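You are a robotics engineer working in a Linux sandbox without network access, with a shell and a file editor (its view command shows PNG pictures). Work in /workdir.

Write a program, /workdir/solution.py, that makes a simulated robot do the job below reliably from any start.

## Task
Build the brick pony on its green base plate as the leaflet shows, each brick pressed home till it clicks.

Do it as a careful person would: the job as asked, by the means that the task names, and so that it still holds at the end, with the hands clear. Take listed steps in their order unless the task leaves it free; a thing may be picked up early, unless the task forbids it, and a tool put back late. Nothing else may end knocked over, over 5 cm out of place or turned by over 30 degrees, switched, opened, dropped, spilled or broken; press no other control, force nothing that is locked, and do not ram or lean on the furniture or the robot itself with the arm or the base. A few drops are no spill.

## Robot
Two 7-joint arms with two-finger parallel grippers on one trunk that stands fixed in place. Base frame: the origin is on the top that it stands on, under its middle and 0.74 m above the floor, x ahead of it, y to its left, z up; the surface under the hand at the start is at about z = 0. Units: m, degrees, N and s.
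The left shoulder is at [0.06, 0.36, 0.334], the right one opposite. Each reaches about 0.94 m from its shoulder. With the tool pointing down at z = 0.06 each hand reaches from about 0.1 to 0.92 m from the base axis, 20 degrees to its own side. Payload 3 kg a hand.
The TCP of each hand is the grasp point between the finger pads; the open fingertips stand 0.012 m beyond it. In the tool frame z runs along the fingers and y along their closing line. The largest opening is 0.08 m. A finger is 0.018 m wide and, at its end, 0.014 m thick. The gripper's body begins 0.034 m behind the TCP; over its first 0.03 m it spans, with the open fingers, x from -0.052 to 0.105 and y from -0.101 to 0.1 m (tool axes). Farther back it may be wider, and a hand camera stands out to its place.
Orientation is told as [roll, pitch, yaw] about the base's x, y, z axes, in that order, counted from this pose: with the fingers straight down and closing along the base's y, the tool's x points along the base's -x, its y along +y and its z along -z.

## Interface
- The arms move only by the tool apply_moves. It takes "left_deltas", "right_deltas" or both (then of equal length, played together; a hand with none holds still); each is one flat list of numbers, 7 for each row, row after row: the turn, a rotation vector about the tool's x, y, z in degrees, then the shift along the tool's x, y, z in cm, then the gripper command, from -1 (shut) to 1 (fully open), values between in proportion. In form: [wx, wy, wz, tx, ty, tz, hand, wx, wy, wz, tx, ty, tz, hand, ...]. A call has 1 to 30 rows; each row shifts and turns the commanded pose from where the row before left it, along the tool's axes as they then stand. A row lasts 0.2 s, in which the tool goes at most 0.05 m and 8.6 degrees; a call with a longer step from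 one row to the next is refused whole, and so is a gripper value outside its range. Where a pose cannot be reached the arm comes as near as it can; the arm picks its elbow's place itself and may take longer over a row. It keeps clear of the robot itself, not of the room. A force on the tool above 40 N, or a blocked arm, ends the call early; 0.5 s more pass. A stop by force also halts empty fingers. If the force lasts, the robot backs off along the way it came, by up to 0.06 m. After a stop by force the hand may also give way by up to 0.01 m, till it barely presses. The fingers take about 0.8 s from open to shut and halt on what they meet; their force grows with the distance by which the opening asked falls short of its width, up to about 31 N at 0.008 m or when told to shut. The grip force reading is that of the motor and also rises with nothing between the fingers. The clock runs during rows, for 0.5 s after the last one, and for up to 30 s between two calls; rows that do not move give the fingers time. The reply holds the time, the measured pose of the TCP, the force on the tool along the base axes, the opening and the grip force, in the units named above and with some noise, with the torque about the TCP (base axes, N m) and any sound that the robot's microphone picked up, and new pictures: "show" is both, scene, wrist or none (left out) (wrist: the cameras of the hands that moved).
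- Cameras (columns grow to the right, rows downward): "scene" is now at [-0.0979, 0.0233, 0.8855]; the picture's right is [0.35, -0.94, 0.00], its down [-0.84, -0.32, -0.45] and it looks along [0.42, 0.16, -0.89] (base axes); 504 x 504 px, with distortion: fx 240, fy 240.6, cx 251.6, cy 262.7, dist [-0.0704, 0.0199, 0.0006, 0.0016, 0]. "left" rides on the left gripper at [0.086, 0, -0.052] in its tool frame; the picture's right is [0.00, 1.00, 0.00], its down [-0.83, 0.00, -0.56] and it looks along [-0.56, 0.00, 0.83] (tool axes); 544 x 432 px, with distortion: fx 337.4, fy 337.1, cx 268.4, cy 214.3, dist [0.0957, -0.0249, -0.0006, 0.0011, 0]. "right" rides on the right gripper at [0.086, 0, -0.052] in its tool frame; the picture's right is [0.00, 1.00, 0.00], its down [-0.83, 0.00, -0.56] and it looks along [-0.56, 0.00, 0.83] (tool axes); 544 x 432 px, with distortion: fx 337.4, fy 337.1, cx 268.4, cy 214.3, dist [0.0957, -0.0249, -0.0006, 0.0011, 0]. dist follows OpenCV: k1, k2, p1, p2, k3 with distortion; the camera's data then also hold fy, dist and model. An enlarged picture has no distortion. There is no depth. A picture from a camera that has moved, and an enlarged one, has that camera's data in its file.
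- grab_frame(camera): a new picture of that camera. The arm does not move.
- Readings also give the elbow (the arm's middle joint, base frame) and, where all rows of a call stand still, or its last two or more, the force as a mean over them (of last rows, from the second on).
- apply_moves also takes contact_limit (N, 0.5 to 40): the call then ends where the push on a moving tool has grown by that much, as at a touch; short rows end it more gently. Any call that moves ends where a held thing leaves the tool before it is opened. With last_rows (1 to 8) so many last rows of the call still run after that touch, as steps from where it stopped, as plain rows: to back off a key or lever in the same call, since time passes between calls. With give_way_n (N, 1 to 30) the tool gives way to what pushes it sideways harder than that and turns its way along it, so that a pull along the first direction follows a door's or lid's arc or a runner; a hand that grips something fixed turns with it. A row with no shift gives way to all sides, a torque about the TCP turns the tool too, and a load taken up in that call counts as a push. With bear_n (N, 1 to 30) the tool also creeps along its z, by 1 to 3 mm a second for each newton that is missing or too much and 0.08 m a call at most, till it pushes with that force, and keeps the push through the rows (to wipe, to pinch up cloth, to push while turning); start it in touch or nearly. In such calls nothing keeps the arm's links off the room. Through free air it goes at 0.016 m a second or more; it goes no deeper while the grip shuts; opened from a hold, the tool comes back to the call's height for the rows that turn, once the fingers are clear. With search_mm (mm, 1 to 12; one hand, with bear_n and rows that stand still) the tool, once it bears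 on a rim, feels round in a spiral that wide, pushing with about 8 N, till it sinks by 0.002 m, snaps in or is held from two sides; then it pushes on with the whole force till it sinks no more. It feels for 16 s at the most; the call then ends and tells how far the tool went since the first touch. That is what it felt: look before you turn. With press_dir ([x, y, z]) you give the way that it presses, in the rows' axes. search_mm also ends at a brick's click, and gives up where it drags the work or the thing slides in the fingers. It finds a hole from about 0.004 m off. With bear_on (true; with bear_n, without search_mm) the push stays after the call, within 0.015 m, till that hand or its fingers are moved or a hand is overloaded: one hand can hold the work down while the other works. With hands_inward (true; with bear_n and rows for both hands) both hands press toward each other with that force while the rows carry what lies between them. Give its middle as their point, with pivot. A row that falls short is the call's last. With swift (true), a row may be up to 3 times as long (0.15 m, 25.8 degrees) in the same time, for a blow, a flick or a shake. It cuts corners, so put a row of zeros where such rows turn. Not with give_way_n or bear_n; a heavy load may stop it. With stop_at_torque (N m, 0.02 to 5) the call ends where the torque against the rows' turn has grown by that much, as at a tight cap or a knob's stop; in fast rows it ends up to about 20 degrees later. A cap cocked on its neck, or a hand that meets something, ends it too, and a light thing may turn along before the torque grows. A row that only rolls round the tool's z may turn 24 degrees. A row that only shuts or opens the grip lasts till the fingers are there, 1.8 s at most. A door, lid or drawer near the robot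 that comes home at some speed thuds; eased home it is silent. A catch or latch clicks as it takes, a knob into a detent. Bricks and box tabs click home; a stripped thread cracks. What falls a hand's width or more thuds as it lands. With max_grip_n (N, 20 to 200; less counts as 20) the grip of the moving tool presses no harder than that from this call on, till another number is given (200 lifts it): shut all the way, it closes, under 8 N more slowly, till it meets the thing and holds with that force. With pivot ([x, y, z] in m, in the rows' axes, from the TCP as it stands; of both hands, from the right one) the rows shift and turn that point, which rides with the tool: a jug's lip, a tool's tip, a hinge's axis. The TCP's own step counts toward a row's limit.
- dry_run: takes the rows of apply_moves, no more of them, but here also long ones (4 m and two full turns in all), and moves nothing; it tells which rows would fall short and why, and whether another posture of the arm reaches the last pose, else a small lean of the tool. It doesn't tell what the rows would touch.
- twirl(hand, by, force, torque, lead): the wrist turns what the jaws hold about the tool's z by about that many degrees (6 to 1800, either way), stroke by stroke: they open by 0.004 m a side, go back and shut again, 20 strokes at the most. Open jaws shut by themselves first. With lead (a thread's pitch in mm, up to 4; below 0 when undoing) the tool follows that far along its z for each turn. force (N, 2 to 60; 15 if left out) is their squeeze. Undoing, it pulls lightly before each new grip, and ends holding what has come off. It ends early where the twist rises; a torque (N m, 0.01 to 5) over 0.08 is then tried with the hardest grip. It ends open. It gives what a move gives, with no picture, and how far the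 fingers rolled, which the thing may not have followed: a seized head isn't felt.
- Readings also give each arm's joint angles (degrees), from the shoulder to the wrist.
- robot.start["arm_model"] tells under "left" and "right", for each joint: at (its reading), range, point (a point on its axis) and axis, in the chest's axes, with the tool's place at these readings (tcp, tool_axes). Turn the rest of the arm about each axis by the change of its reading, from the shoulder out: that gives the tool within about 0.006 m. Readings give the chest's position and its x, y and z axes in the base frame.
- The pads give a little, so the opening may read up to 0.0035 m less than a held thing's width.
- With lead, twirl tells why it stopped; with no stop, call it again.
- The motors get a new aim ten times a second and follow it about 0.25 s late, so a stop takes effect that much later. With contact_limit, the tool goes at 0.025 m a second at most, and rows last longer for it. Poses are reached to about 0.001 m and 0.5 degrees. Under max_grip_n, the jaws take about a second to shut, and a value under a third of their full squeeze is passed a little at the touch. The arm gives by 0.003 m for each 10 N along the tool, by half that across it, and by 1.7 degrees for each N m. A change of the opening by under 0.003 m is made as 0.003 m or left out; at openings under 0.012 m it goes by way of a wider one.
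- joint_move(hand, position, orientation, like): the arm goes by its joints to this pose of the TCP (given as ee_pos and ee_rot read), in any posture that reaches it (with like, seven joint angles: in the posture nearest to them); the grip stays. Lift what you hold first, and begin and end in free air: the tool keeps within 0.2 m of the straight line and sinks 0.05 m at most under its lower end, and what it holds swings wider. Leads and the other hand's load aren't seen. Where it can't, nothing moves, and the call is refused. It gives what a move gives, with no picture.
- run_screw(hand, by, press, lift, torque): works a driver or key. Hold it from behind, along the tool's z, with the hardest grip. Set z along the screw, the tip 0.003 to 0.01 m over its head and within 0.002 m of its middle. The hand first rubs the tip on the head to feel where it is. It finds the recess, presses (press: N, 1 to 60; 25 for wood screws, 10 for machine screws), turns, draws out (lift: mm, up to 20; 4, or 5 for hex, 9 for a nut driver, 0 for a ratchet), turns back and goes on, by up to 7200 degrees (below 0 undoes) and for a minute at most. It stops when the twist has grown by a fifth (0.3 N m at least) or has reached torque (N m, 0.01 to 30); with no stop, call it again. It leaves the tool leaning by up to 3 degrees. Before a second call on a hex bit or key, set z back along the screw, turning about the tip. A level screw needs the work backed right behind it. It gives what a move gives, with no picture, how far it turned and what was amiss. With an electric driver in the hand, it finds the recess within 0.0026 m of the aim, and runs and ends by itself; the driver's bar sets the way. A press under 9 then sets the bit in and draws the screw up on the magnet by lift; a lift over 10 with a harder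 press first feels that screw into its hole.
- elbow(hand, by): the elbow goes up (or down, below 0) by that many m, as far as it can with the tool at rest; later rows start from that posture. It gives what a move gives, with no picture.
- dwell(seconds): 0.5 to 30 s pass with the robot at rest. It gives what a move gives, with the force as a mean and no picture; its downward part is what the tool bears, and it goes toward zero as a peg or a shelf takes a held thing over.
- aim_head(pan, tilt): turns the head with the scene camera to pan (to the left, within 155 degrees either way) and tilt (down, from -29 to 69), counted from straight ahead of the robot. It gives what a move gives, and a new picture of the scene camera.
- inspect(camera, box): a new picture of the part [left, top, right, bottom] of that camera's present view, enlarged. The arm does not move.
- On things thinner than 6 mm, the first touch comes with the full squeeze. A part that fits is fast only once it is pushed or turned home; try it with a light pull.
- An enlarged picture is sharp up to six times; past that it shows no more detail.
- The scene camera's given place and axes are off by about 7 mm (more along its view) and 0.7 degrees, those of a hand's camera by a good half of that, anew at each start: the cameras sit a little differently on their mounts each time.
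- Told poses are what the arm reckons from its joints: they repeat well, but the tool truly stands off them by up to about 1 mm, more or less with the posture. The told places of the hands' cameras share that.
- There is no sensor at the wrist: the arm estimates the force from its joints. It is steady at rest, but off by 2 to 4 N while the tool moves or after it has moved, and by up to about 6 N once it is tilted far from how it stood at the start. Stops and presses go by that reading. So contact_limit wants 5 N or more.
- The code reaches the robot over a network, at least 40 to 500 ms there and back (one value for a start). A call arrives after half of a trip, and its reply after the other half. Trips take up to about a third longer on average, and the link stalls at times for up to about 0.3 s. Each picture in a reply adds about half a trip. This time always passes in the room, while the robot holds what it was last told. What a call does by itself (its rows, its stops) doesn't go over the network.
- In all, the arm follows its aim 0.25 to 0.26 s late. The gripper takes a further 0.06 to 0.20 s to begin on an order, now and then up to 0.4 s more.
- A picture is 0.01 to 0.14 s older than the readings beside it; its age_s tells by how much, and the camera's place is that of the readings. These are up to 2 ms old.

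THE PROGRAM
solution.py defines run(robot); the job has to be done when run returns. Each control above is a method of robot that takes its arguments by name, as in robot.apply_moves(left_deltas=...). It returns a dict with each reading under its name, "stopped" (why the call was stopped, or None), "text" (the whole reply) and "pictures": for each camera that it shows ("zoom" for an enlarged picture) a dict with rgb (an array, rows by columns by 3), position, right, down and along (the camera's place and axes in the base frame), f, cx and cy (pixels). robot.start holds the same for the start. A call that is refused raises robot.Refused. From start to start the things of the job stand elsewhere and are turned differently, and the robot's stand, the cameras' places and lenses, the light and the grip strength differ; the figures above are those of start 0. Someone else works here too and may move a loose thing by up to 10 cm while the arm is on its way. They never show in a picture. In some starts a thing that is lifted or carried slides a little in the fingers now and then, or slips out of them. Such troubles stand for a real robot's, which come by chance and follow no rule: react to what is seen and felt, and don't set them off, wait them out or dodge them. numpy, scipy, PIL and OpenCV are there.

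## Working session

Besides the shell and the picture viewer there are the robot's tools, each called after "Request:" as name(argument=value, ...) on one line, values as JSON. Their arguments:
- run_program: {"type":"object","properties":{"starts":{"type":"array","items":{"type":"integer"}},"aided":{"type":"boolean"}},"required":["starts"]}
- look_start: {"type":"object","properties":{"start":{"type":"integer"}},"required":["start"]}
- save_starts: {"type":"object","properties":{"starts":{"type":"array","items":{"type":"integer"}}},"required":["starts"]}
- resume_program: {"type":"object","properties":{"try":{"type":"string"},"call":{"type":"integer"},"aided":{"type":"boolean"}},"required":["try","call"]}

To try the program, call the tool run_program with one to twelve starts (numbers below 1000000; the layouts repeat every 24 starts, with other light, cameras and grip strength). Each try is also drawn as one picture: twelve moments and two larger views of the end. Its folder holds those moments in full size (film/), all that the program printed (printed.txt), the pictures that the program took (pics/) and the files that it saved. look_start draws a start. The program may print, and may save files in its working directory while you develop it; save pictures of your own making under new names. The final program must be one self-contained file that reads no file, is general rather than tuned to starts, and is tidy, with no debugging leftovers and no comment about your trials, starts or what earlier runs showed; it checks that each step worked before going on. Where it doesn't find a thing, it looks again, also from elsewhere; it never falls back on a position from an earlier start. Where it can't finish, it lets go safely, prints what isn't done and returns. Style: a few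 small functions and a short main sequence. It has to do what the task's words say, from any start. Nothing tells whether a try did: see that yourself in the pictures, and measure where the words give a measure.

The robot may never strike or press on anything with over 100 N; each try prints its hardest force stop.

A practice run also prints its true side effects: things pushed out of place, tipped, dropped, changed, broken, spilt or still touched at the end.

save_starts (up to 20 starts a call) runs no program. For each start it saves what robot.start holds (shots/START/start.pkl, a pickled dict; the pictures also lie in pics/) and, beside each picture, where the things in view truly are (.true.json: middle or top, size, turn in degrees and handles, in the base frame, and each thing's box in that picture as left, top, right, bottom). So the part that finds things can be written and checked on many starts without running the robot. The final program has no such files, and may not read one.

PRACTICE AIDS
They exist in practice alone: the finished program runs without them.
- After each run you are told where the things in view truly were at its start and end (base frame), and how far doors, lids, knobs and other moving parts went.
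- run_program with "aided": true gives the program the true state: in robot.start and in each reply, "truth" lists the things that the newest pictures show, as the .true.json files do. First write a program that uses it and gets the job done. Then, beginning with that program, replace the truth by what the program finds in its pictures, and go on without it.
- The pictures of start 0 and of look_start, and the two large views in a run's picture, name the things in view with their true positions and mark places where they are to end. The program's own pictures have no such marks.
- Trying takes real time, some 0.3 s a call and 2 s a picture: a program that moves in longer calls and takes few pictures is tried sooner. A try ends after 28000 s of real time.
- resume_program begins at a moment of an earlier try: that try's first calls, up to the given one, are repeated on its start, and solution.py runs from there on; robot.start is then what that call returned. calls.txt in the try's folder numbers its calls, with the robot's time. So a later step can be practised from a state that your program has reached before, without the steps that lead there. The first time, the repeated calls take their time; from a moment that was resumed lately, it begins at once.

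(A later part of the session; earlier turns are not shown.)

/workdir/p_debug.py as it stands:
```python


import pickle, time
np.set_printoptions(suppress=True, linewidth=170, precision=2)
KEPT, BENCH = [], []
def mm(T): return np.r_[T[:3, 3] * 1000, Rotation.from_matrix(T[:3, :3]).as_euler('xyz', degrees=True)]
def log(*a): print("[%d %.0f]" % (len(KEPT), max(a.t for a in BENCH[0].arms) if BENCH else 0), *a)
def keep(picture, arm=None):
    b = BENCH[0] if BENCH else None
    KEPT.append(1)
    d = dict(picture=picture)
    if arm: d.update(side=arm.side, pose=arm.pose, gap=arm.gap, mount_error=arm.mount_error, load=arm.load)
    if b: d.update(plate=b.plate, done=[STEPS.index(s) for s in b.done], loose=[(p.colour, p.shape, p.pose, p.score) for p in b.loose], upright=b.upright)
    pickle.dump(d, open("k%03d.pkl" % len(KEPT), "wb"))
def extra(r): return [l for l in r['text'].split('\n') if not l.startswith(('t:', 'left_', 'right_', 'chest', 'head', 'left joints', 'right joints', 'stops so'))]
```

Request:
run_program(starts=[1])

```text
start 1: the program ran to its end; ended at 397 s after 1050 calls; force stops 0; side effects: none; picture: runs/015_start1/film.png
truly, at the start (base frame, m): green base plate middle [0.304, 0.082, 0.005], turned 78.0 degrees; red round brick middle [0.427, -0.011, 0.012], turned -46.0 degrees; brown two-by-two brick middle [0.115, 0.131, 0.012], turned 125.0 degrees; brown two-by-two brick middle [0.367, 0.257, 0.012], turned 109.0 degrees; white two-by-two brick middle [0.226, -0.065, 0.012], turned -22.0 degrees; white two-by-two brick middle [0.392, -0.07, 0.012], turned -147.0 degrees; white two-by-six brick middle [0.188, -0.213, 0.012], turned 134.0 degrees; white two-by-three brick middle [0.177, 0.222, 0.012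], turned -5.0 degrees; blue two-by-two brick middle [0.316, -0.091, 0.012], turned 92.0 degrees; white two-by-two brick middle [0.488, 0.474, 0.012], turned -16.0 degrees; pink two-by-two sloped brick middle [0.173, 0.292, 0.012], turned -25.0 degrees; yellow two-by-two building tile middle [0.422, -0.29, 0.003], turned 141.0 degrees; white two-by-two brick middle [0.284, 0.375, 0.012], turned -35.0 degrees; white two-by-three brick middle [0.497, 0.381, 0.012], turned -157.0 degrees; pink two-by-two sloped brick middle [0.404, 0.34, 0.012], turned 64.0 degrees; white one-by-two brick middle [0.236, 0.268, 0.012], turned 167.0 degrees
truly, at the end (base frame, m): green base plate middle [0.304, 0.082, 0.005], turned 78.0 degrees; orange round brick middle [0.174, 0.416, 0.012], turned 45.0 degrees; red round brick middle [0.427, -0.011, 0.012], turned -46.0 degrees; brown two-by-two brick middle [0.115, 0.131, 0.012], turned 125.0 degrees; brown two-by-two brick middle [0.367, 0.257, 0.012], turned 109.0 degrees; white two-by-two brick middle [0.226, -0.065, 0.012], turned -22.0 degrees; white two-by-two brick middle [0.392, -0.07, 0.012], turned -147.0 degrees; white two-by-six brick middle [0.188, -0.213, 0.012], turned 134.0 degrees; white two-by-three brick middle [0.177, 0.222, 0.012], turned -5.0 degrees; blue two-by-two brick middle [0.316, -0.091, 0.012], turned 92.0 degrees; white two-by-two brick middle [0.488, 0.474, 0.012], turned -16.0 degrees; pink two-by-two sloped brick middle [0.173, 0.292, 0.012], turned -25.0 degrees; yellow two-by-two building tile middle [0.422, -0.29, 0.003], turned 141.0 degrees; white two-by-two brick middle [0.284, 0.375, 0.012], turned -35.0 degrees; white two-by-three brick middle [0.497, 0.381, 0.012], turned -157.0 degrees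; pink two-by-two sloped brick middle [0.404, 0.34, 0.012], turned 64.0 degrees
[0 0] fly left [150. 700. 380.   0.   0.  75.] h 0 slack 0.133 ends 0.121
[0 7] fly right [ 150. -700.  380.    0.    0.  -75.] h 0 slack 0.140 ends 0.140
[0 18] fly left [420. 300. 300.  -0.  15. -20.] h 0 slack 0.137 ends 0.137
[0 25] fly left [150. 700. 380.   0.   0.  75.] h 0 slack 0.140 ends 0.140
[0 224] fly right [ 420. -300.  300.    0.   15.   20.] h 0 slack 0.134 ends 0.134
1034 ............................................................................................................................................................................................................................................................................................................................................................................................................................................................................................................................................................................................................................................................................................................................................................................................................................................................................................................................................................................................................................................................................................................................................................................................................................................................................................................................................................................................................................................................................................................................................................
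```

```bash
cd /workdir && ls && wc -l p_*.py && cat build.sh
```

```text
build.sh
dbg.py
det.pkl
e1.py
e2.py
exp_common.py
fake.py
kin.py
layouts.pkl
leaf.pkl
mot.py
p_arm.py
p_bench.py
p_debug.py
p_find.py
p_leaf.py
p_plan.py
p_task.py
p_vision.py
pics
rect.py
runs
shots
solution.py
start0
t1.py
t10.py
t11.py
t2.py
t3.py
t4.py
t5.py
t6.py
t7.py
t8.py
t9.py
tools.py
v
  120 p_arm.py
  109 p_bench.py
   15 p_debug.py
   99 p_find.py
   20 p_leaf.py
   92 p_plan.py
  242 p_task.py
  241 p_vision.py
  938 total
cat p_vision.py p_find.py p_leaf.py p_arm.py p_plan.py p_bench.py p_debug.py p_task.py > solution.py
```

```bash
cd /workdir && cat p_vision.py p_find.py
```

```text
import itertools
from collections import namedtuple
from dataclasses import dataclass, replace

import cv2
import numpy as np
from scipy.optimize import least_squares
from scipy.spatial.transform import Rotation

PITCH, BRICK, FLAT = 0.016, 0.0192, 0.0064
STUD_H, STUD_R, HOLE_R, PLAY, LIP = 0.0042, 0.00466, 0.00283, 0.00015, 0.0034

Shape = namedtuple("Shape", "form nx ny height")
Model = namedtuple("Model", "points tangents solids")


def pose(position=(0, 0, 0), yaw=0.0, pitch=0.0, roll=0.0):
    T = np.eye(4)
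    T[:3, :3] = Rotation.from_euler("xyz", [roll, pitch, yaw], degrees=True).as_matrix()
    T[:3, 3] = position
    return T


def nudge(step):
    """The pose of a shift (m) and a rotation vector (rad)."""
    T = pose(step[:3])
    T[:3, :3] = Rotation.from_rotvec(step[3:]).as_matrix()
    return T


def twist(T):
    return np.r_[T[:3, 3], Rotation.from_matrix(T[:3, :3]).as_rotvec()]


def apply(T, points):
    return np.asarray(points) @ T[:3, :3].T + T[:3, 3]


def yaw_of(T):
    return np.degrees(np.arctan2(T[1, 0], T[0, 0]))


inv, norm = np.linalg.inv, np.linalg.norm


def circle(centre, radius, count):
    a = (np.arange(count) + 0.5) * 2 * np.pi / count
    out = np.c_[np.cos(a), np.sin(a), 0 * a]
    return np.asarray(centre) + radius * out, np.cross([0, 0, 1], out)


def segment(a, b, spacing=0.002):
    a, b = np.asarray(a, float), np.asarray(b, float)
    count = max(1, int(norm(b - a) / spacing))
    along = (np.arange(count)[:, None] + 1) / (count + 1)
    return a + along * (b - a), np.tile((b - a) / norm(b - a), (count, 1))


def prism(centre, hx, hy, height, round_=False):
    """An upright convex solid as 18 planes (normal, offset); inside is where all are negative."""
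    a = np.arange(16) * np.pi / 8
    normals = np.r_[np.c_[np.cos(a), np.sin(a), 0 * a], [[0, 0, 1], [0, 0, -1]]]
    reach = np.full(16, hx) if round_ else hx * abs(np.cos(a)) + hy * abs(np.sin(a))
    return np.c_[normals, -np.r_[reach, height, 0] - normals @ centre]


def studs(shape):
    columns = {"tile": 0, "slope": 1}.get(shape.form, shape.nx)
    return [np.array([(i - (shape.nx - 1) / 2) * PITCH, (j - (shape.ny - 1) / 2) * PITCH, shape.height])
            for i in range(columns) for j in range(shape.ny)]


def shape_model(shape):
    hx, hy, h = shape.nx * PITCH / 2 - PLAY, shape.ny * PITCH / 2 - PLAY, shape.height
    solids = [prism(np.zeros(3), hx, hy, h, shape.form == "round")]
    if shape.form == "round":
        edges = [circle((0, 0, z), hx, 24 * shape.nx) for z in (0, h)]
    else:
        side = [(-hx, 0), (hx, 0), (hx, h), (-hx, h)]
        if shape.form == "slope":
            side[2:3] = [(hx, LIP), (0, h)]
            solids[0][2] = np.array([h - LIP, 0, hx, -hx * h]) / np.hypot(h - LIP, hx)
        edges = [segment((x, -hy, z), (x, hy, z)) for x, z in side]
        edges += [segment((a[0], y, a[1]), (b[0], y, b[1]))
                  for a, b in zip(side, side[1:] + side[:1]) for y in (-hy, hy)]
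    for foot in studs(shape):
        edges += [circle(foot + [0, 0, STUD_H], radius, 12) for radius in (STUD_R, HOLE_R)]
        solids.append(prism(foot, STUD_R, STUD_R, STUD_H, True))
    return Model(*(np.concatenate(part) for part in zip(*edges)), np.array(solids))


def moved(model, T):
    return Model(apply(T, model.points), model.tangents @ T[:3, :3].T, model.solids @ inv(T))


def joined(models):
    return Model(*(np.concatenate(part) for part in zip(*models)))


def in_sight(points, eye, solids):
    """Which of the points no solid hides from the eye."""
    seen = np.ones(len(points), bool)
    points = np.c_[points, np.ones(len(points))]
    for planes in solids:
        start, end = points @ planes.T + 0.0002, planes @ np.r_[eye, 1] + 0.0002
        cut = start / (start - end + 1e-12)
        enter, leave = np.where(start > end, cut, 0).max(1), np.where(start < end, cut, 1).min(1)
        seen &= enter >= leave
    return seen


def camera_of(picture):
    camera = pose(picture["position"])
    camera[:3, :3] = Rotation.from_matrix(np.c_[picture["right"], picture["down"], picture["along"]]).as_matrix()
    return camera


class View:
    """A picture with its camera, and the strength and direction of its edges."""

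    def __init__(self, picture, mount_error=np.eye(4), blockers=()):
        self.camera, self.rgb, self.blockers = camera_of(picture) @ mount_error, picture["rgb"], list(blockers)
        self.K = np.array([[picture["f"], 0, picture["cx"]], [0, picture.get("fy", picture["f"]), picture["cy"]], [0, 0, 1]])
        self.dist = np.array(picture.get("dist", np.zeros(5)), float)
        self.smooth = cv2.GaussianBlur(self.rgb.astype(np.float32), (0, 0), 0.7) + 12
        gx, gy = (cv2.Scharr(np.log(self.smooth), cv2.CV_32F, *axis) / 32 for axis in ((1, 0), (0, 1)))
        xx, yy, xy = (gx * gx).sum(2), (gy * gy).sum(2), (gx * gy).sum(2)
        self.grain = 2.5 * np.sqrt(np.percentile(xx + yy, 40))
        self.field = np.dstack([xx - yy, 2 * xy]) / (xx + yy + self.grain ** 2)[..., None]

    def project(self, points):
        x, y, z = np.moveaxis(apply(inv(self.camera), points), -1, 0)
        x, y = (np.clip(c / np.maximum(z, 1e-3), -1.3, 1.3) for c in (x, y))
        k1, k2, p1, p2, k3 = self.dist
        r = x * x + y * y
        gain = 1 + r * (k1 + r * (k2 + r * k3))
        bent = np.stack([x * gain + 2 * p1 * x * y + p2 * (r + 2 * x * x), y * gain + 2 * p2 * x * y + p1 * (r + 2 * y * y)], -1)
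        return bent * np.diag(self.K)[:2] + self.K[:2, 2]

    def back(self, pixels, z):
        """Where the rays through these pixels meet the level z."""
        flat = cv2.undistortPoints(np.array(pixels, float).reshape(-1, 1, 2), self.K, self.dist)[:, 0]
        rays = np.c_[flat, np.ones(len(flat))] @ self.camera[:3, :3].T
        return self.camera[:3, 3] + rays * (z - self.camera[2, 3]) / rays[:, 2:]

    def inside(self, pixels, margin=3):
        return ((pixels > margin) & (pixels < np.array(self.rgb.shape[1::-1]) - 1 - margin)).all(-1)

    def edges(self, model, T):
        """The pixels of a model's edge points and the edges' normals there."""
        at = self.project(apply(T, model.points))
        along = self.project(apply(T, model.points + 1e-4 * model.tangents)) - at
        return at, along[:, ::-1] * [1, -1] / (norm(along, axis=1, keepdims=True) + 1e-12)

    def scale(self, point):
        """Pixels for each metre at that point."""
        return self.K[0, 0] / norm(point - self.camera[:3, 3])


def evidence(field, at, normals):
    """From -1 to 1: how well the picture shows an edge with that normal at each pixel."""
    nx, ny = normals.T
    return (sample(field, at) * np.c_[nx * nx - ny * ny, 2 * nx * ny]).sum(-1) if len(nx) else np.zeros(at.shape[:-1])


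def sample(image, pixels):
    pixels = np.asarray(pixels, np.float32)
    flat = pixels.reshape(-1, pixels.shape[-2], 2)
    values = cv2.remap(image, flat, None, cv2.INTER_LINEAR, borderMode=cv2.BORDER_REPLICATE)
    return values.reshape(pixels.shape[:-1] + image.shape[2:])


def visible(view, model, T, blockers=()):
    """The part of a model's edges that the view can show. Blockers are solids in the base frame."""
    keep = view.inside(view.project(apply(T, model.points)))
    solids = list(model.solids) + [planes @ T for planes in [*blockers, *view.blockers]]
    keep[keep] = in_sight(model.points[keep], apply(inv(T), view.camera[:3, 3]), solids)
    return Model(model.points[keep], model.tangents[keep], model.solids)


def nearest_edges(view, at, normals, reach):
    """The distance to the likeliest edge along each normal, and a weight for it."""
    steps = np.arange(-np.ceil(reach) - 1, np.ceil(reach) + 1.1, 0.5)
    profile = sample(view.smooth, at[:, None] + steps[:, None] * normals[:, None])
    profile /= profile.mean(1, keepdims=True)
    slope = norm(profile[:, 2:] - profile[:, :-2], axis=2)
    before, peak, after = slope[:, :-2], slope[:, 1:-1], slope[:, 2:]
    strength = peak / (peak + 2 * view.grain) * (peak >= before) * (peak > after) * (peak > 0.7 * view.grain)
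    best = np.arange(len(at)), (strength * np.exp(-(steps[2:-2] / reach) ** 2)).argmax(1)
    vertex = 0.25 * (after - before) / np.maximum(2 * peak - before - after, 1e-9)
    return steps[2:-2][best[1]] + np.clip(vertex[best], -0.5, 0.5), strength[best]


ON_TABLE = np.array([1, 1, 1e-7, 1e-7, 1e-7, 10])


def fit(view, model, T, slack=ON_TABLE, reach=(4, 3, 2, 2, 1.5, 1.5)):
    """Refine the pose T of a model's visible edges. Slack is how far each of its six numbers may be off."""
    change = np.zeros(6)
    for pixels in reach if len(model.points) > 5 else ():
        at, normals = view.edges(model, T @ nudge(change))
        miss, weight = nearest_edges(view, at, normals, pixels)
        J = np.stack([((view.project(apply(T @ nudge(change + 1e-5 * e), model.points)) - at) * normals).sum(1) / 1e-5
                      for e in np.eye(6)], 1)
        step = np.zeros(6)
        for softness in (1, 0.5, 0.35):
            w = weight / (1 + ((miss - J @ step) / (softness * pixels)) ** 2) ** 2
            step = np.linalg.solve(J.T * w @ J + np.diag(1 / slack ** 2), J.T * w @ miss - change / slack ** 2)
        change += step
    return T @ nudge(change)


def support(view, model, T):
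    """The evidence for each of a model's visible edge points."""
    return evidence(view.field, *view.edges(model, T))


def search(view, model, T, radius, turns=(0,), blockers=(), step=0.001):
    """The best pose among level shifts and turns of T."""
    line = np.arange(-round(radius / step), round(radius / step) + 1) * step
    grid = np.array([shift for shift in itertools.product(line, line) if norm(shift) <= radius + 1e-9])
    field = cv2.GaussianBlur(view.field, (0, 0), max(0.5, 0.5 * step * view.scale(T[:3, 3])))
    best = (-np.inf, T)
    for turn in turns:
        turned = T @ pose(yaw=turn)
        seen = visible(view, model, turned, blockers)
        at, normals = view.edges(seen, turned)
        points = apply(turned, seen.points)
        drift = np.stack([view.project(points + shift) - at for shift in 1e-3 * np.eye(3)[:2]]) / 1e-3
        scores = (evidence(field, at + np.tensordot(grid, drift, 1), normals) - 0.15).sum(1)
        if scores.max() > best[0]:
            best = (scores.max(), pose(np.r_[grid[scores.argmax()], 0]) @ turned)
    return best[1]


def settle(view, model, T, slack=ON_TABLE, blockers=()):
    """Fit a pose that is right within about a millimetre; gives it with the evidence for its edges."""
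    wide = max(2.0, 0.0012 * view.scale(T[:3, 3]))
    seen = visible(view, model, T, blockers)
    T = fit(view, seen, T, slack, np.geomspace(wide, max(1.3, 0.4 * wide), 6))
    return T, support(view, seen, T)


# ---------------------------------------------------------------- finding the pieces

SHAPES = {"2x2": Shape("box", 2, 2, BRICK), "2x3": Shape("box", 3, 2, BRICK), "2x6": Shape("box", 6, 2, BRICK),
          "1x2": Shape("box", 1, 2, BRICK), "slope": Shape("slope", 2, 2, BRICK), "plate": Shape("box", 2, 2, FLAT),
          "tile": Shape("tile", 2, 2, FLAT), "round": Shape("round", 2, 2, BRICK), "peg": Shape("round", 1, 1, BRICK),
          "base": Shape("box", 10, 6, FLAT)}
MODELS = {name: shape_model(shape) for name, shape in SHAPES.items()}
KINDS = {"white": ("2x2", "2x3", "2x6", "1x2", "slope", "peg"), "pink": ("slope", "plate"), "blue": ("2x2",),
         "brown": ("2x2",), "red": ("round",), "orange": ("round",), "yellow": ("tile",), "green": ("base",)}
# Logarithms of red over green, blue over green and brightness, each against the wood around.
TINTS = [("wood", 0, 0, 0), ("wood", -0.02, 0.03, -0.55), ("wood", 0.1, -0.12, 0.2), ("white", -0.15, 0.2, 0.2),
         ("white", -0.15, 0.2, -0.25), ("pink", 0.27, 0.4, 0), ("blue", -0.54, 0.8, -0.7), ("brown", 0.12, 0.06, -0.85),
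         ("red", 0.82, 0.19, -0.8), ("orange", 0.49, -0.45, -0.5), ("yellow", 0.14, -0.9, -0.35),
         ("green", -0.8, -0.1, -0.7), ("green", -0.45, 0.0, -0.3)]


@dataclass(eq=False)
class Found:
    colour: str
    shape: str
    pose: np.ndarray
    score: float


def symmetry(shape):
    """The least turn, in degrees, that leaves a shape as it was."""
    return 360 if shape.form == "slope" else 90 if shape.nx == shape.ny else 180


def tint(log):
    red, green, blue = np.moveaxis(log, -1, 0)
    return np.stack([red - green, blue - green, log.mean(-1)], -1)


def colour_map(view):
    """The name of the colour at each pixel."""
    small = cv2.resize(view.rgb, None, fx=0.25, fy=0.25, interpolation=cv2.INTER_AREA)
    red, blue, light = np.moveaxis(tint(np.log(small + 12.0)), -1, 0)
    wood = (red - blue > 0.03) & (abs(red - 0.08) < 0.22) & (blue > -0.6)
    if wood.any():
        wood &= light > np.median(light[wood]) - 0.5
        small[~wood] = np.median(small[wood], 0)
    around = cv2.resize(cv2.medianBlur(small, 35), view.rgb.shape[1::-1])
    seen = tint(np.log(cv2.blur(view.smooth, (3, 3)) / (around + np.float32(12))))
    far = [(((seen - np.float32(known[1:])) * np.float32([1, 1, 0.3])) ** 2).sum(-1) for known in TINTS]
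    return np.array([known[0] for known in TINTS])[np.argmin(far, 0)]


def outline(view, name, T):
    mask = np.zeros(view.rgb.shape[:2], np.uint8)
    hull = cv2.convexHull(view.project(apply(T, MODELS[name].points)).round().astype(np.int32))
    return cv2.fillConvexPoly(mask, hull, 1) > 0


def identify(view, colour, blob, blockers=()):
    """The piece of that colour that best explains a blob of pixels, or None."""
    pixels, best = np.argwhere(blob)[:, ::-1], None
    for name in KINDS[colour]:
        shape, model = SHAPES[name], MODELS[name]
        spread = view.back(pixels[::7], 0.6 * shape.height)
        T = pose(np.r_[spread.mean(0)[:2], 0])
        if not 0.25 < len(pixels) / max(1, outline(view, name, T).sum()) < 2.8:
            continue
        turns = np.arange(0, 1 if name == "peg" else symmetry(shape), 18 / max(shape.nx, shape.ny))
        T = search(view, model, T, 0.018 if name == "base" else 0.009, turns, blockers, 0.0015)
        T, votes = settle(view, model, settle(view, model, T, ON_TABLE, blockers)[0], ON_TABLE, blockers)
        shown = outline(view, name, T)
        whole = view.inside(view.project(apply(T, model.points))).mean()
        if whole < 0.85 or len(votes) < 25 or votes.mean() < 0.5 or blob[shown].mean() < 0.4:
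            continue
        score = (votes - 0.4).sum() * (blob & shown).sum() / (blob | shown).sum()
        if best is None or score > best.score:
            best = Found(colour, name, T, score)
    return best


def blind_parts(view):
    """The pixels at the rim of a picture and those that the fingers cover."""
    height, width = view.rgb.shape[:2]
    pixels = np.stack(np.meshgrid(np.arange(2, width, 4), np.arange(2, height, 4)), -1)
    hidden = ~in_sight(view.back(pixels, 0), view.camera[:3, 3], view.blockers).reshape(pixels.shape[:2])
    blind = cv2.resize(hidden.astype(np.uint8), (width, height), interpolation=cv2.INTER_NEAREST)
    blind[[0, -1]] = blind[:, [0, -1]] = 1
    return cv2.dilate(blind, np.ones((5, 5))) > 0


def detect(view, wanted=KINDS, blockers=()):
    """The pieces of the wanted colours that stand on the table in this view."""
    colours, blind, found = colour_map(view), blind_parts(view), []
    for colour in wanted:
        mask = cv2.morphologyEx((colours == colour).astype(np.uint8), cv2.MORPH_CLOSE, np.ones((3, 3)))
        count, labels, stats, _ = cv2.connectedComponentsWithStats(cv2.morphologyEx(mask, cv2.MORPH_OPEN, np.ones((4, 4))))
        for i in range(1, count):
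            blob = labels == i
            if stats[i, cv2.CC_STAT_AREA] > 50 and (colour == "green" or not blind[blob].any()):
                found.append(identify(view, colour, blob, blockers))
    return [piece for piece in found if piece]
```

```bash
cd /workdir && cat p_arm.py p_plan.py
```

```text
# ---------------------------------------------------------------- the arms
# A hand's frame is the one its readings tell: z runs up the fingers, y across them, and the camera rides at -x.

TO_TOOL = np.array([-1, 1, -1])


class Chain:
    """The kinematics of one arm, for many postures at once."""

    def __init__(self, start, side):
        model = start["arm_model"][side]
        axes, chest = np.array(start["chest axes"]), np.array(start["chest position"])
        self.zero, self.limits = np.radians(model["at"]), np.radians(model["range"]).T
        self.points, self.axes = model["point"] @ axes + chest, model["axis"] @ axes
        self.hand = pose(model["tcp"] @ axes + chest)
        self.hand[:3, :3] = Rotation.from_matrix((model["tool_axes"] @ axes).T * TO_TOOL).as_matrix()

    def forward(self, joints):
        """The hand's poses, and a point on each joint's axis with that axis."""
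        R, shift, points, axes = np.eye(3)[None], np.zeros((len(joints), 3)), [], []
        for point, axis, turn in zip(self.points, self.axes, (joints - self.zero).T[..., None, None]):
            points.append(R @ point + shift)
            cross = np.cross(np.eye(3), axis / norm(axis))
            R = R @ (np.eye(3) + np.sin(turn) * cross + (1 - np.cos(turn)) * (cross @ cross))
            axes.append(R @ axis)
            shift = points[-1] - R @ point
        hands = np.tile(np.eye(4), (len(joints), 1, 1))
        hands[:, :3, :3], hands[:, :3, 3] = R, shift
        return hands @ self.hand, np.stack(points, 1), np.stack(axes, 1)

    def solve(self, goals, joints, rounds=20):
        """Postures near these that bring the hand to the goals, and by how much each misses."""
        for _ in range(rounds):
            hands, points, axes = self.forward(joints)
            turn = np.cross(hands[:, :3, :3], goals[..., :3, :3], axis=-2).sum(-1) / 2
            miss = np.c_[goals[..., :3, 3] - hands[:, :3, 3], 0.3 * turn]
            J = np.concatenate([np.cross(axes, hands[:, None, :3, 3] - points), 0.3 * axes], 2)
            step = (J @ np.linalg.solve(J.transpose(0, 2, 1) @ J + 1e-4 * np.eye(6), miss[..., None]))[..., 0]
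            joints = np.clip(joints + step / np.maximum(1, abs(step).max(1, keepdims=True) / 0.4),
                             self.limits[0] + 0.08, self.limits[1] - 0.08)
        return joints, abs(hands - goals).max((1, 2))


class Arm:
    def __init__(self, robot, side):
        self.robot, self.side, self.chain = robot, side, Chain(robot.start, side)
        self.sign = 1 if side == "left" else -1
        self.read(robot.start)
        self.opening, self.load, self.parked = self.gap, None, False
        self.mount_error = np.eye(4)

    def read(self, reply):
        told = {key[len(self.side) + 1:]: value for key, value in reply.items() if key.startswith(self.side)}
        self.pose, self.joints = pose(told["ee_pos"], *told["ee_rot"][::-1]), np.radians(told["joint angles"])
        self.gap, self.force = told["finger_gap"], np.array(told.get("mean force", told["force"]))
        self.t = reply["t"]  #DBG
        return reply

    def bearing(self, points):
        """The direction from the shoulder, in degrees."""
        x, y, _ = (points - self.chain.points[0]).T
        return np.degrees(np.arctan2(y, x))

    def natural(self, hands, swing=0):
        """Rough postures for these poses of the hand, with the elbow up or swung to a side."""
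        bearing = self.bearing(hands[:, :3, 3] + 0.2 * hands[:, :3, 2])
        yaw = np.degrees(np.arctan2(-hands[:, 0, 1], hands[:, 1, 1]))
        joints = np.tile([swing, 25.0, -swing, 130, 0, 30, 0], (len(hands), 1))
        joints[:, 0] -= self.sign * bearing
        joints[:, 6] = (self.sign * (yaw - bearing) + 225) % 360 - 225
        return np.radians(joints)

    def rows(self, way, stride=0.04):
        """The rows that lead from the present pose through these poses; a pose given twice makes a pause."""
        rows = []
        for start, goal in zip([self.pose] + list(way), way):
            change = twist(inv(start) @ goal)
            count = int(np.ceil(max(1, norm(change[:3]) / stride, np.degrees(norm(change[3:])) / 8)))
            for i in range(count):
                part = twist(inv(nudge(change * i / count)) @ nudge(change * (i + 1) / count))
                rows.append([*np.degrees(part[3:]) * TO_TOOL, *part[:3] * 100 * TO_TOOL])
        return rows

    def deltas(self, rows):
        return {self.side + "_deltas": [float(value) for row in rows for value in [*row, self.opening / 0.04 - 1]]}

    def send(self, rows, **options):
        for first in range(0, len(rows), 30):
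            reply = self.read(self.robot.apply_moves(**self.deltas(rows[first:first + 30]), **options))
            if reply["stopped"]:
                break
        return reply

    def can_follow(self, way):
        steps = [twist(inv(a) @ b) for a, b in zip([self.pose] + list(way), way)]
        rows = [[*np.degrees(s[3:]) * TO_TOOL, *s[:3] * 100 * TO_TOOL] for s in steps]
        self.robot.last_dry = self.robot.dry_run(**self.deltas(rows))["text"][-300:]  #DBG
        return "fall short" not in self.robot.dry_run(**self.deltas(rows))["text"]

    def move(self, goal, stride=0.04, **options):
        """Go straight to a pose and come to rest."""
        return self.send(self.rows([goal, goal], stride), **options)

    def grip(self, opening):
        self.opening = min(opening, 0.08)
        return self.send([[0] * 6])

    def jump(self, goal, joints):
        angles = Rotation.from_matrix(goal[:3, :3]).as_euler("xyz", degrees=True)
        self.read(self.robot.joint_move(hand=self.side, position=goal[:3, 3].tolist(), orientation=angles.tolist(),
                                        like=np.degrees(joints).tolist()))

    def look(self):
        picture, = self.robot.grab_frame(camera=self.side)["pictures"].values()
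        parts = [prism(np.array([0, sign * (self.gap / 2 + y), z]), 0.0105, half, height) @ inv(self.pose)
                 for sign in (-1, 1) for y, z, half, height in ((0.0075, -0.013, 0.0075, 0.022), (0.018, 0.005, 0.012, 0.035))]
        keep(picture, self)  #DBG
        return View(picture, self.mount_error, parts)


# ---------------------------------------------------------------- the leaflet's steps

@dataclass(eq=False)
class Step:
    colour: str
    shape: str
    slot: np.ndarray
    hold: float


def step(colour, shape, column, row, level, turn=0, hold=0.0):
    """Column and row are those of the piece's middle; hold shifts the grip along it, over the studs that take it."""
    return Step(colour, shape, pose(((column - 4.5) * PITCH, (row - 2.5) * PITCH, FLAT + level * BRICK), turn), hold)


STEPS = [step("red", "round", 0.5, 4.5, 0), step("orange", "round", 8.5, 0.5, 0),
         step("brown", "2x2", 2.5, 2.5, 0), step("brown", "2x2", 6.5, 2.5, 0),
         step("white", "2x2", 2.5, 2.5, 1), step("white", "2x2", 6.5, 2.5, 1),
         step("white", "2x6", 4.5, 2.5, 2),
         step("white", "2x3", 2, 2.5, 3, hold=0.007), step("blue", "2x2", 4.5, 2.5, 3), step("white", "2x2", 6.5, 2.5, 3),
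         step("pink", "slope", 0.5, 2.5, 4, 180, -0.006), step("yellow", "tile", 4.5, 2.5, 4), step("white", "2x2", 6.5, 2.5, 4),
         step("white", "2x3", 7, 2.5, 5, hold=-0.007),
         step("white", "1x2", 7, 2.5, 6), step("pink", "slope", 5.5, 2.5, 6, 180, -0.006), step("white", "slope", 8.5, 2.5, 6, 0, -0.006),
         step("pink", "plate", 6.5, 2.5, 7),
         step("white", "peg", 7, 2, 7 + 1 / 3), step("white", "peg", 7, 3, 7 + 1 / 3)]


# ---------------------------------------------------------------- reach and clearance

def post(x, y, radius, height):
    return prism(np.array([x, y, 0]), radius, radius, height, True)


# Balls (x, y, z, radius) that cover the hand: its body, the camera, the box across from it and the flange.
HAND = np.array([(0, y, z, 0.021) for y in np.linspace(-0.083, 0.083, 7) for z in (0.054, 0.088)]
                + [(x, y, 0.038, 0.004) for x in (-0.014, 0.014) for y in np.linspace(-0.095, 0.095, 11)]
                + [(-0.096, 0, 0.066, 0.019), (-0.06, 0, 0.083, 0.012), (0.036, 0, 0.062, 0.021)]
                + [(0.05, y, z, 0.002) for y in (-0.016, 0, 0.016) for z in (0.046, 0.078)]
                + [(0, 0, z, 0.047) for z in (0.14, 0.18, 0.22)] + [(0, y, 0.135, 0.028) for y in (-0.065, 0.075)])
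FIXTURES = [post(0, 0, 0.05, 0.05), post(0, 0, 0.042, 0.13), post(0, 0, 0.022, 1.0)] + [
    solid for y in (-0.36, 0.36) for solid in (post(0.06, y, 0.06, 0.39), post(0.06, y, 0.072, 0.05),
                                               prism(np.array([-0.02, y, 0]), 0.075, 0.075, 0.1),
                                               prism(np.array([-0.015, y, 0]), 0.08, 0.095, 0.02))]


def fingers(opening):
    outline = [(0, -0.011), (0.007, -0.011), (0.013, -0.011), (0, 0), (0.014, 0), (0.016, 0.012), (0.025, 0.025)]
    return np.array([(x, sign * (opening / 2 + y), z, 0.001) for x in (-0.008, 0, 0.008) for sign in (-1, 1) for y, z in outline])


def placed(hands, balls):
    centres = balls[:, :3] @ hands[:, :3, :3].transpose(0, 2, 1) + hands[:, None, :3, 3]
    return np.dstack([centres, np.tile(balls[:, 3], (len(hands), 1))])


def room(balls, solids):
    """For each set of balls, the least gap to any of the solids."""
    gaps = np.ones(balls.shape[:2])
    for planes in solids:
        gaps = np.minimum(gaps, (balls[..., :3] @ planes[:, :3].T + planes[:, 3]).max(2) - balls[..., 3])
    return gaps.min(1)


def apart(balls, others):
    gaps = norm(balls[:, :, None, :3] - others[:, None, :, :3], axis=3) - balls[:, :, None, 3] - others[:, None, :, 3]
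    return gaps.min((1, 2))


def arm_balls(chain, joints):
    """Balls that cover the arm, from the shoulder (the first three) to the hand."""
    hands, points, axes = chain.forward(joints)
    shoulder, elbow, wrist = points[:, 1], points[:, 3], points[:, 5]
    centres = [shoulder + t * axes[:, 1] for t in (-0.065, 0, 0.065)] + [elbow + t * axes[:, 3] for t in (-0.055, 0.055)]
    centres += [shoulder + t * (points[:, 2] - shoulder) for t in (0.35, 0.7)]
    centres += [wrist + t * axes[:, 4] * np.sign(((elbow - wrist) * axes[:, 4]).sum(1))[:, None] for t in (0.3, 0.22, 0.14, 0.07)]
    centres += [wrist, wrist + 0.065 * axes[:, 5], wrist - 0.065 * axes[:, 5]]
    links = np.dstack([np.stack(centres, 1), np.full((len(joints), len(centres)), 0.055)])
    return np.concatenate([links, placed(hands, HAND)], 1)


def solid(shape, T):
    """A piece with its studs as one solid."""
    form, nx, ny, height = SHAPES[shape]
    return prism(np.zeros(3), nx * PITCH / 2, ny * PITCH / 2, height + STUD_H * (form != "tile"), form == "round") @ inv(T)


def corners(shape, T):
    """Points on a piece's outline, as balls."""
    points = apply(T, MODELS[shape].points[::4])
    return np.c_[points, np.zeros(len(points))]
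```

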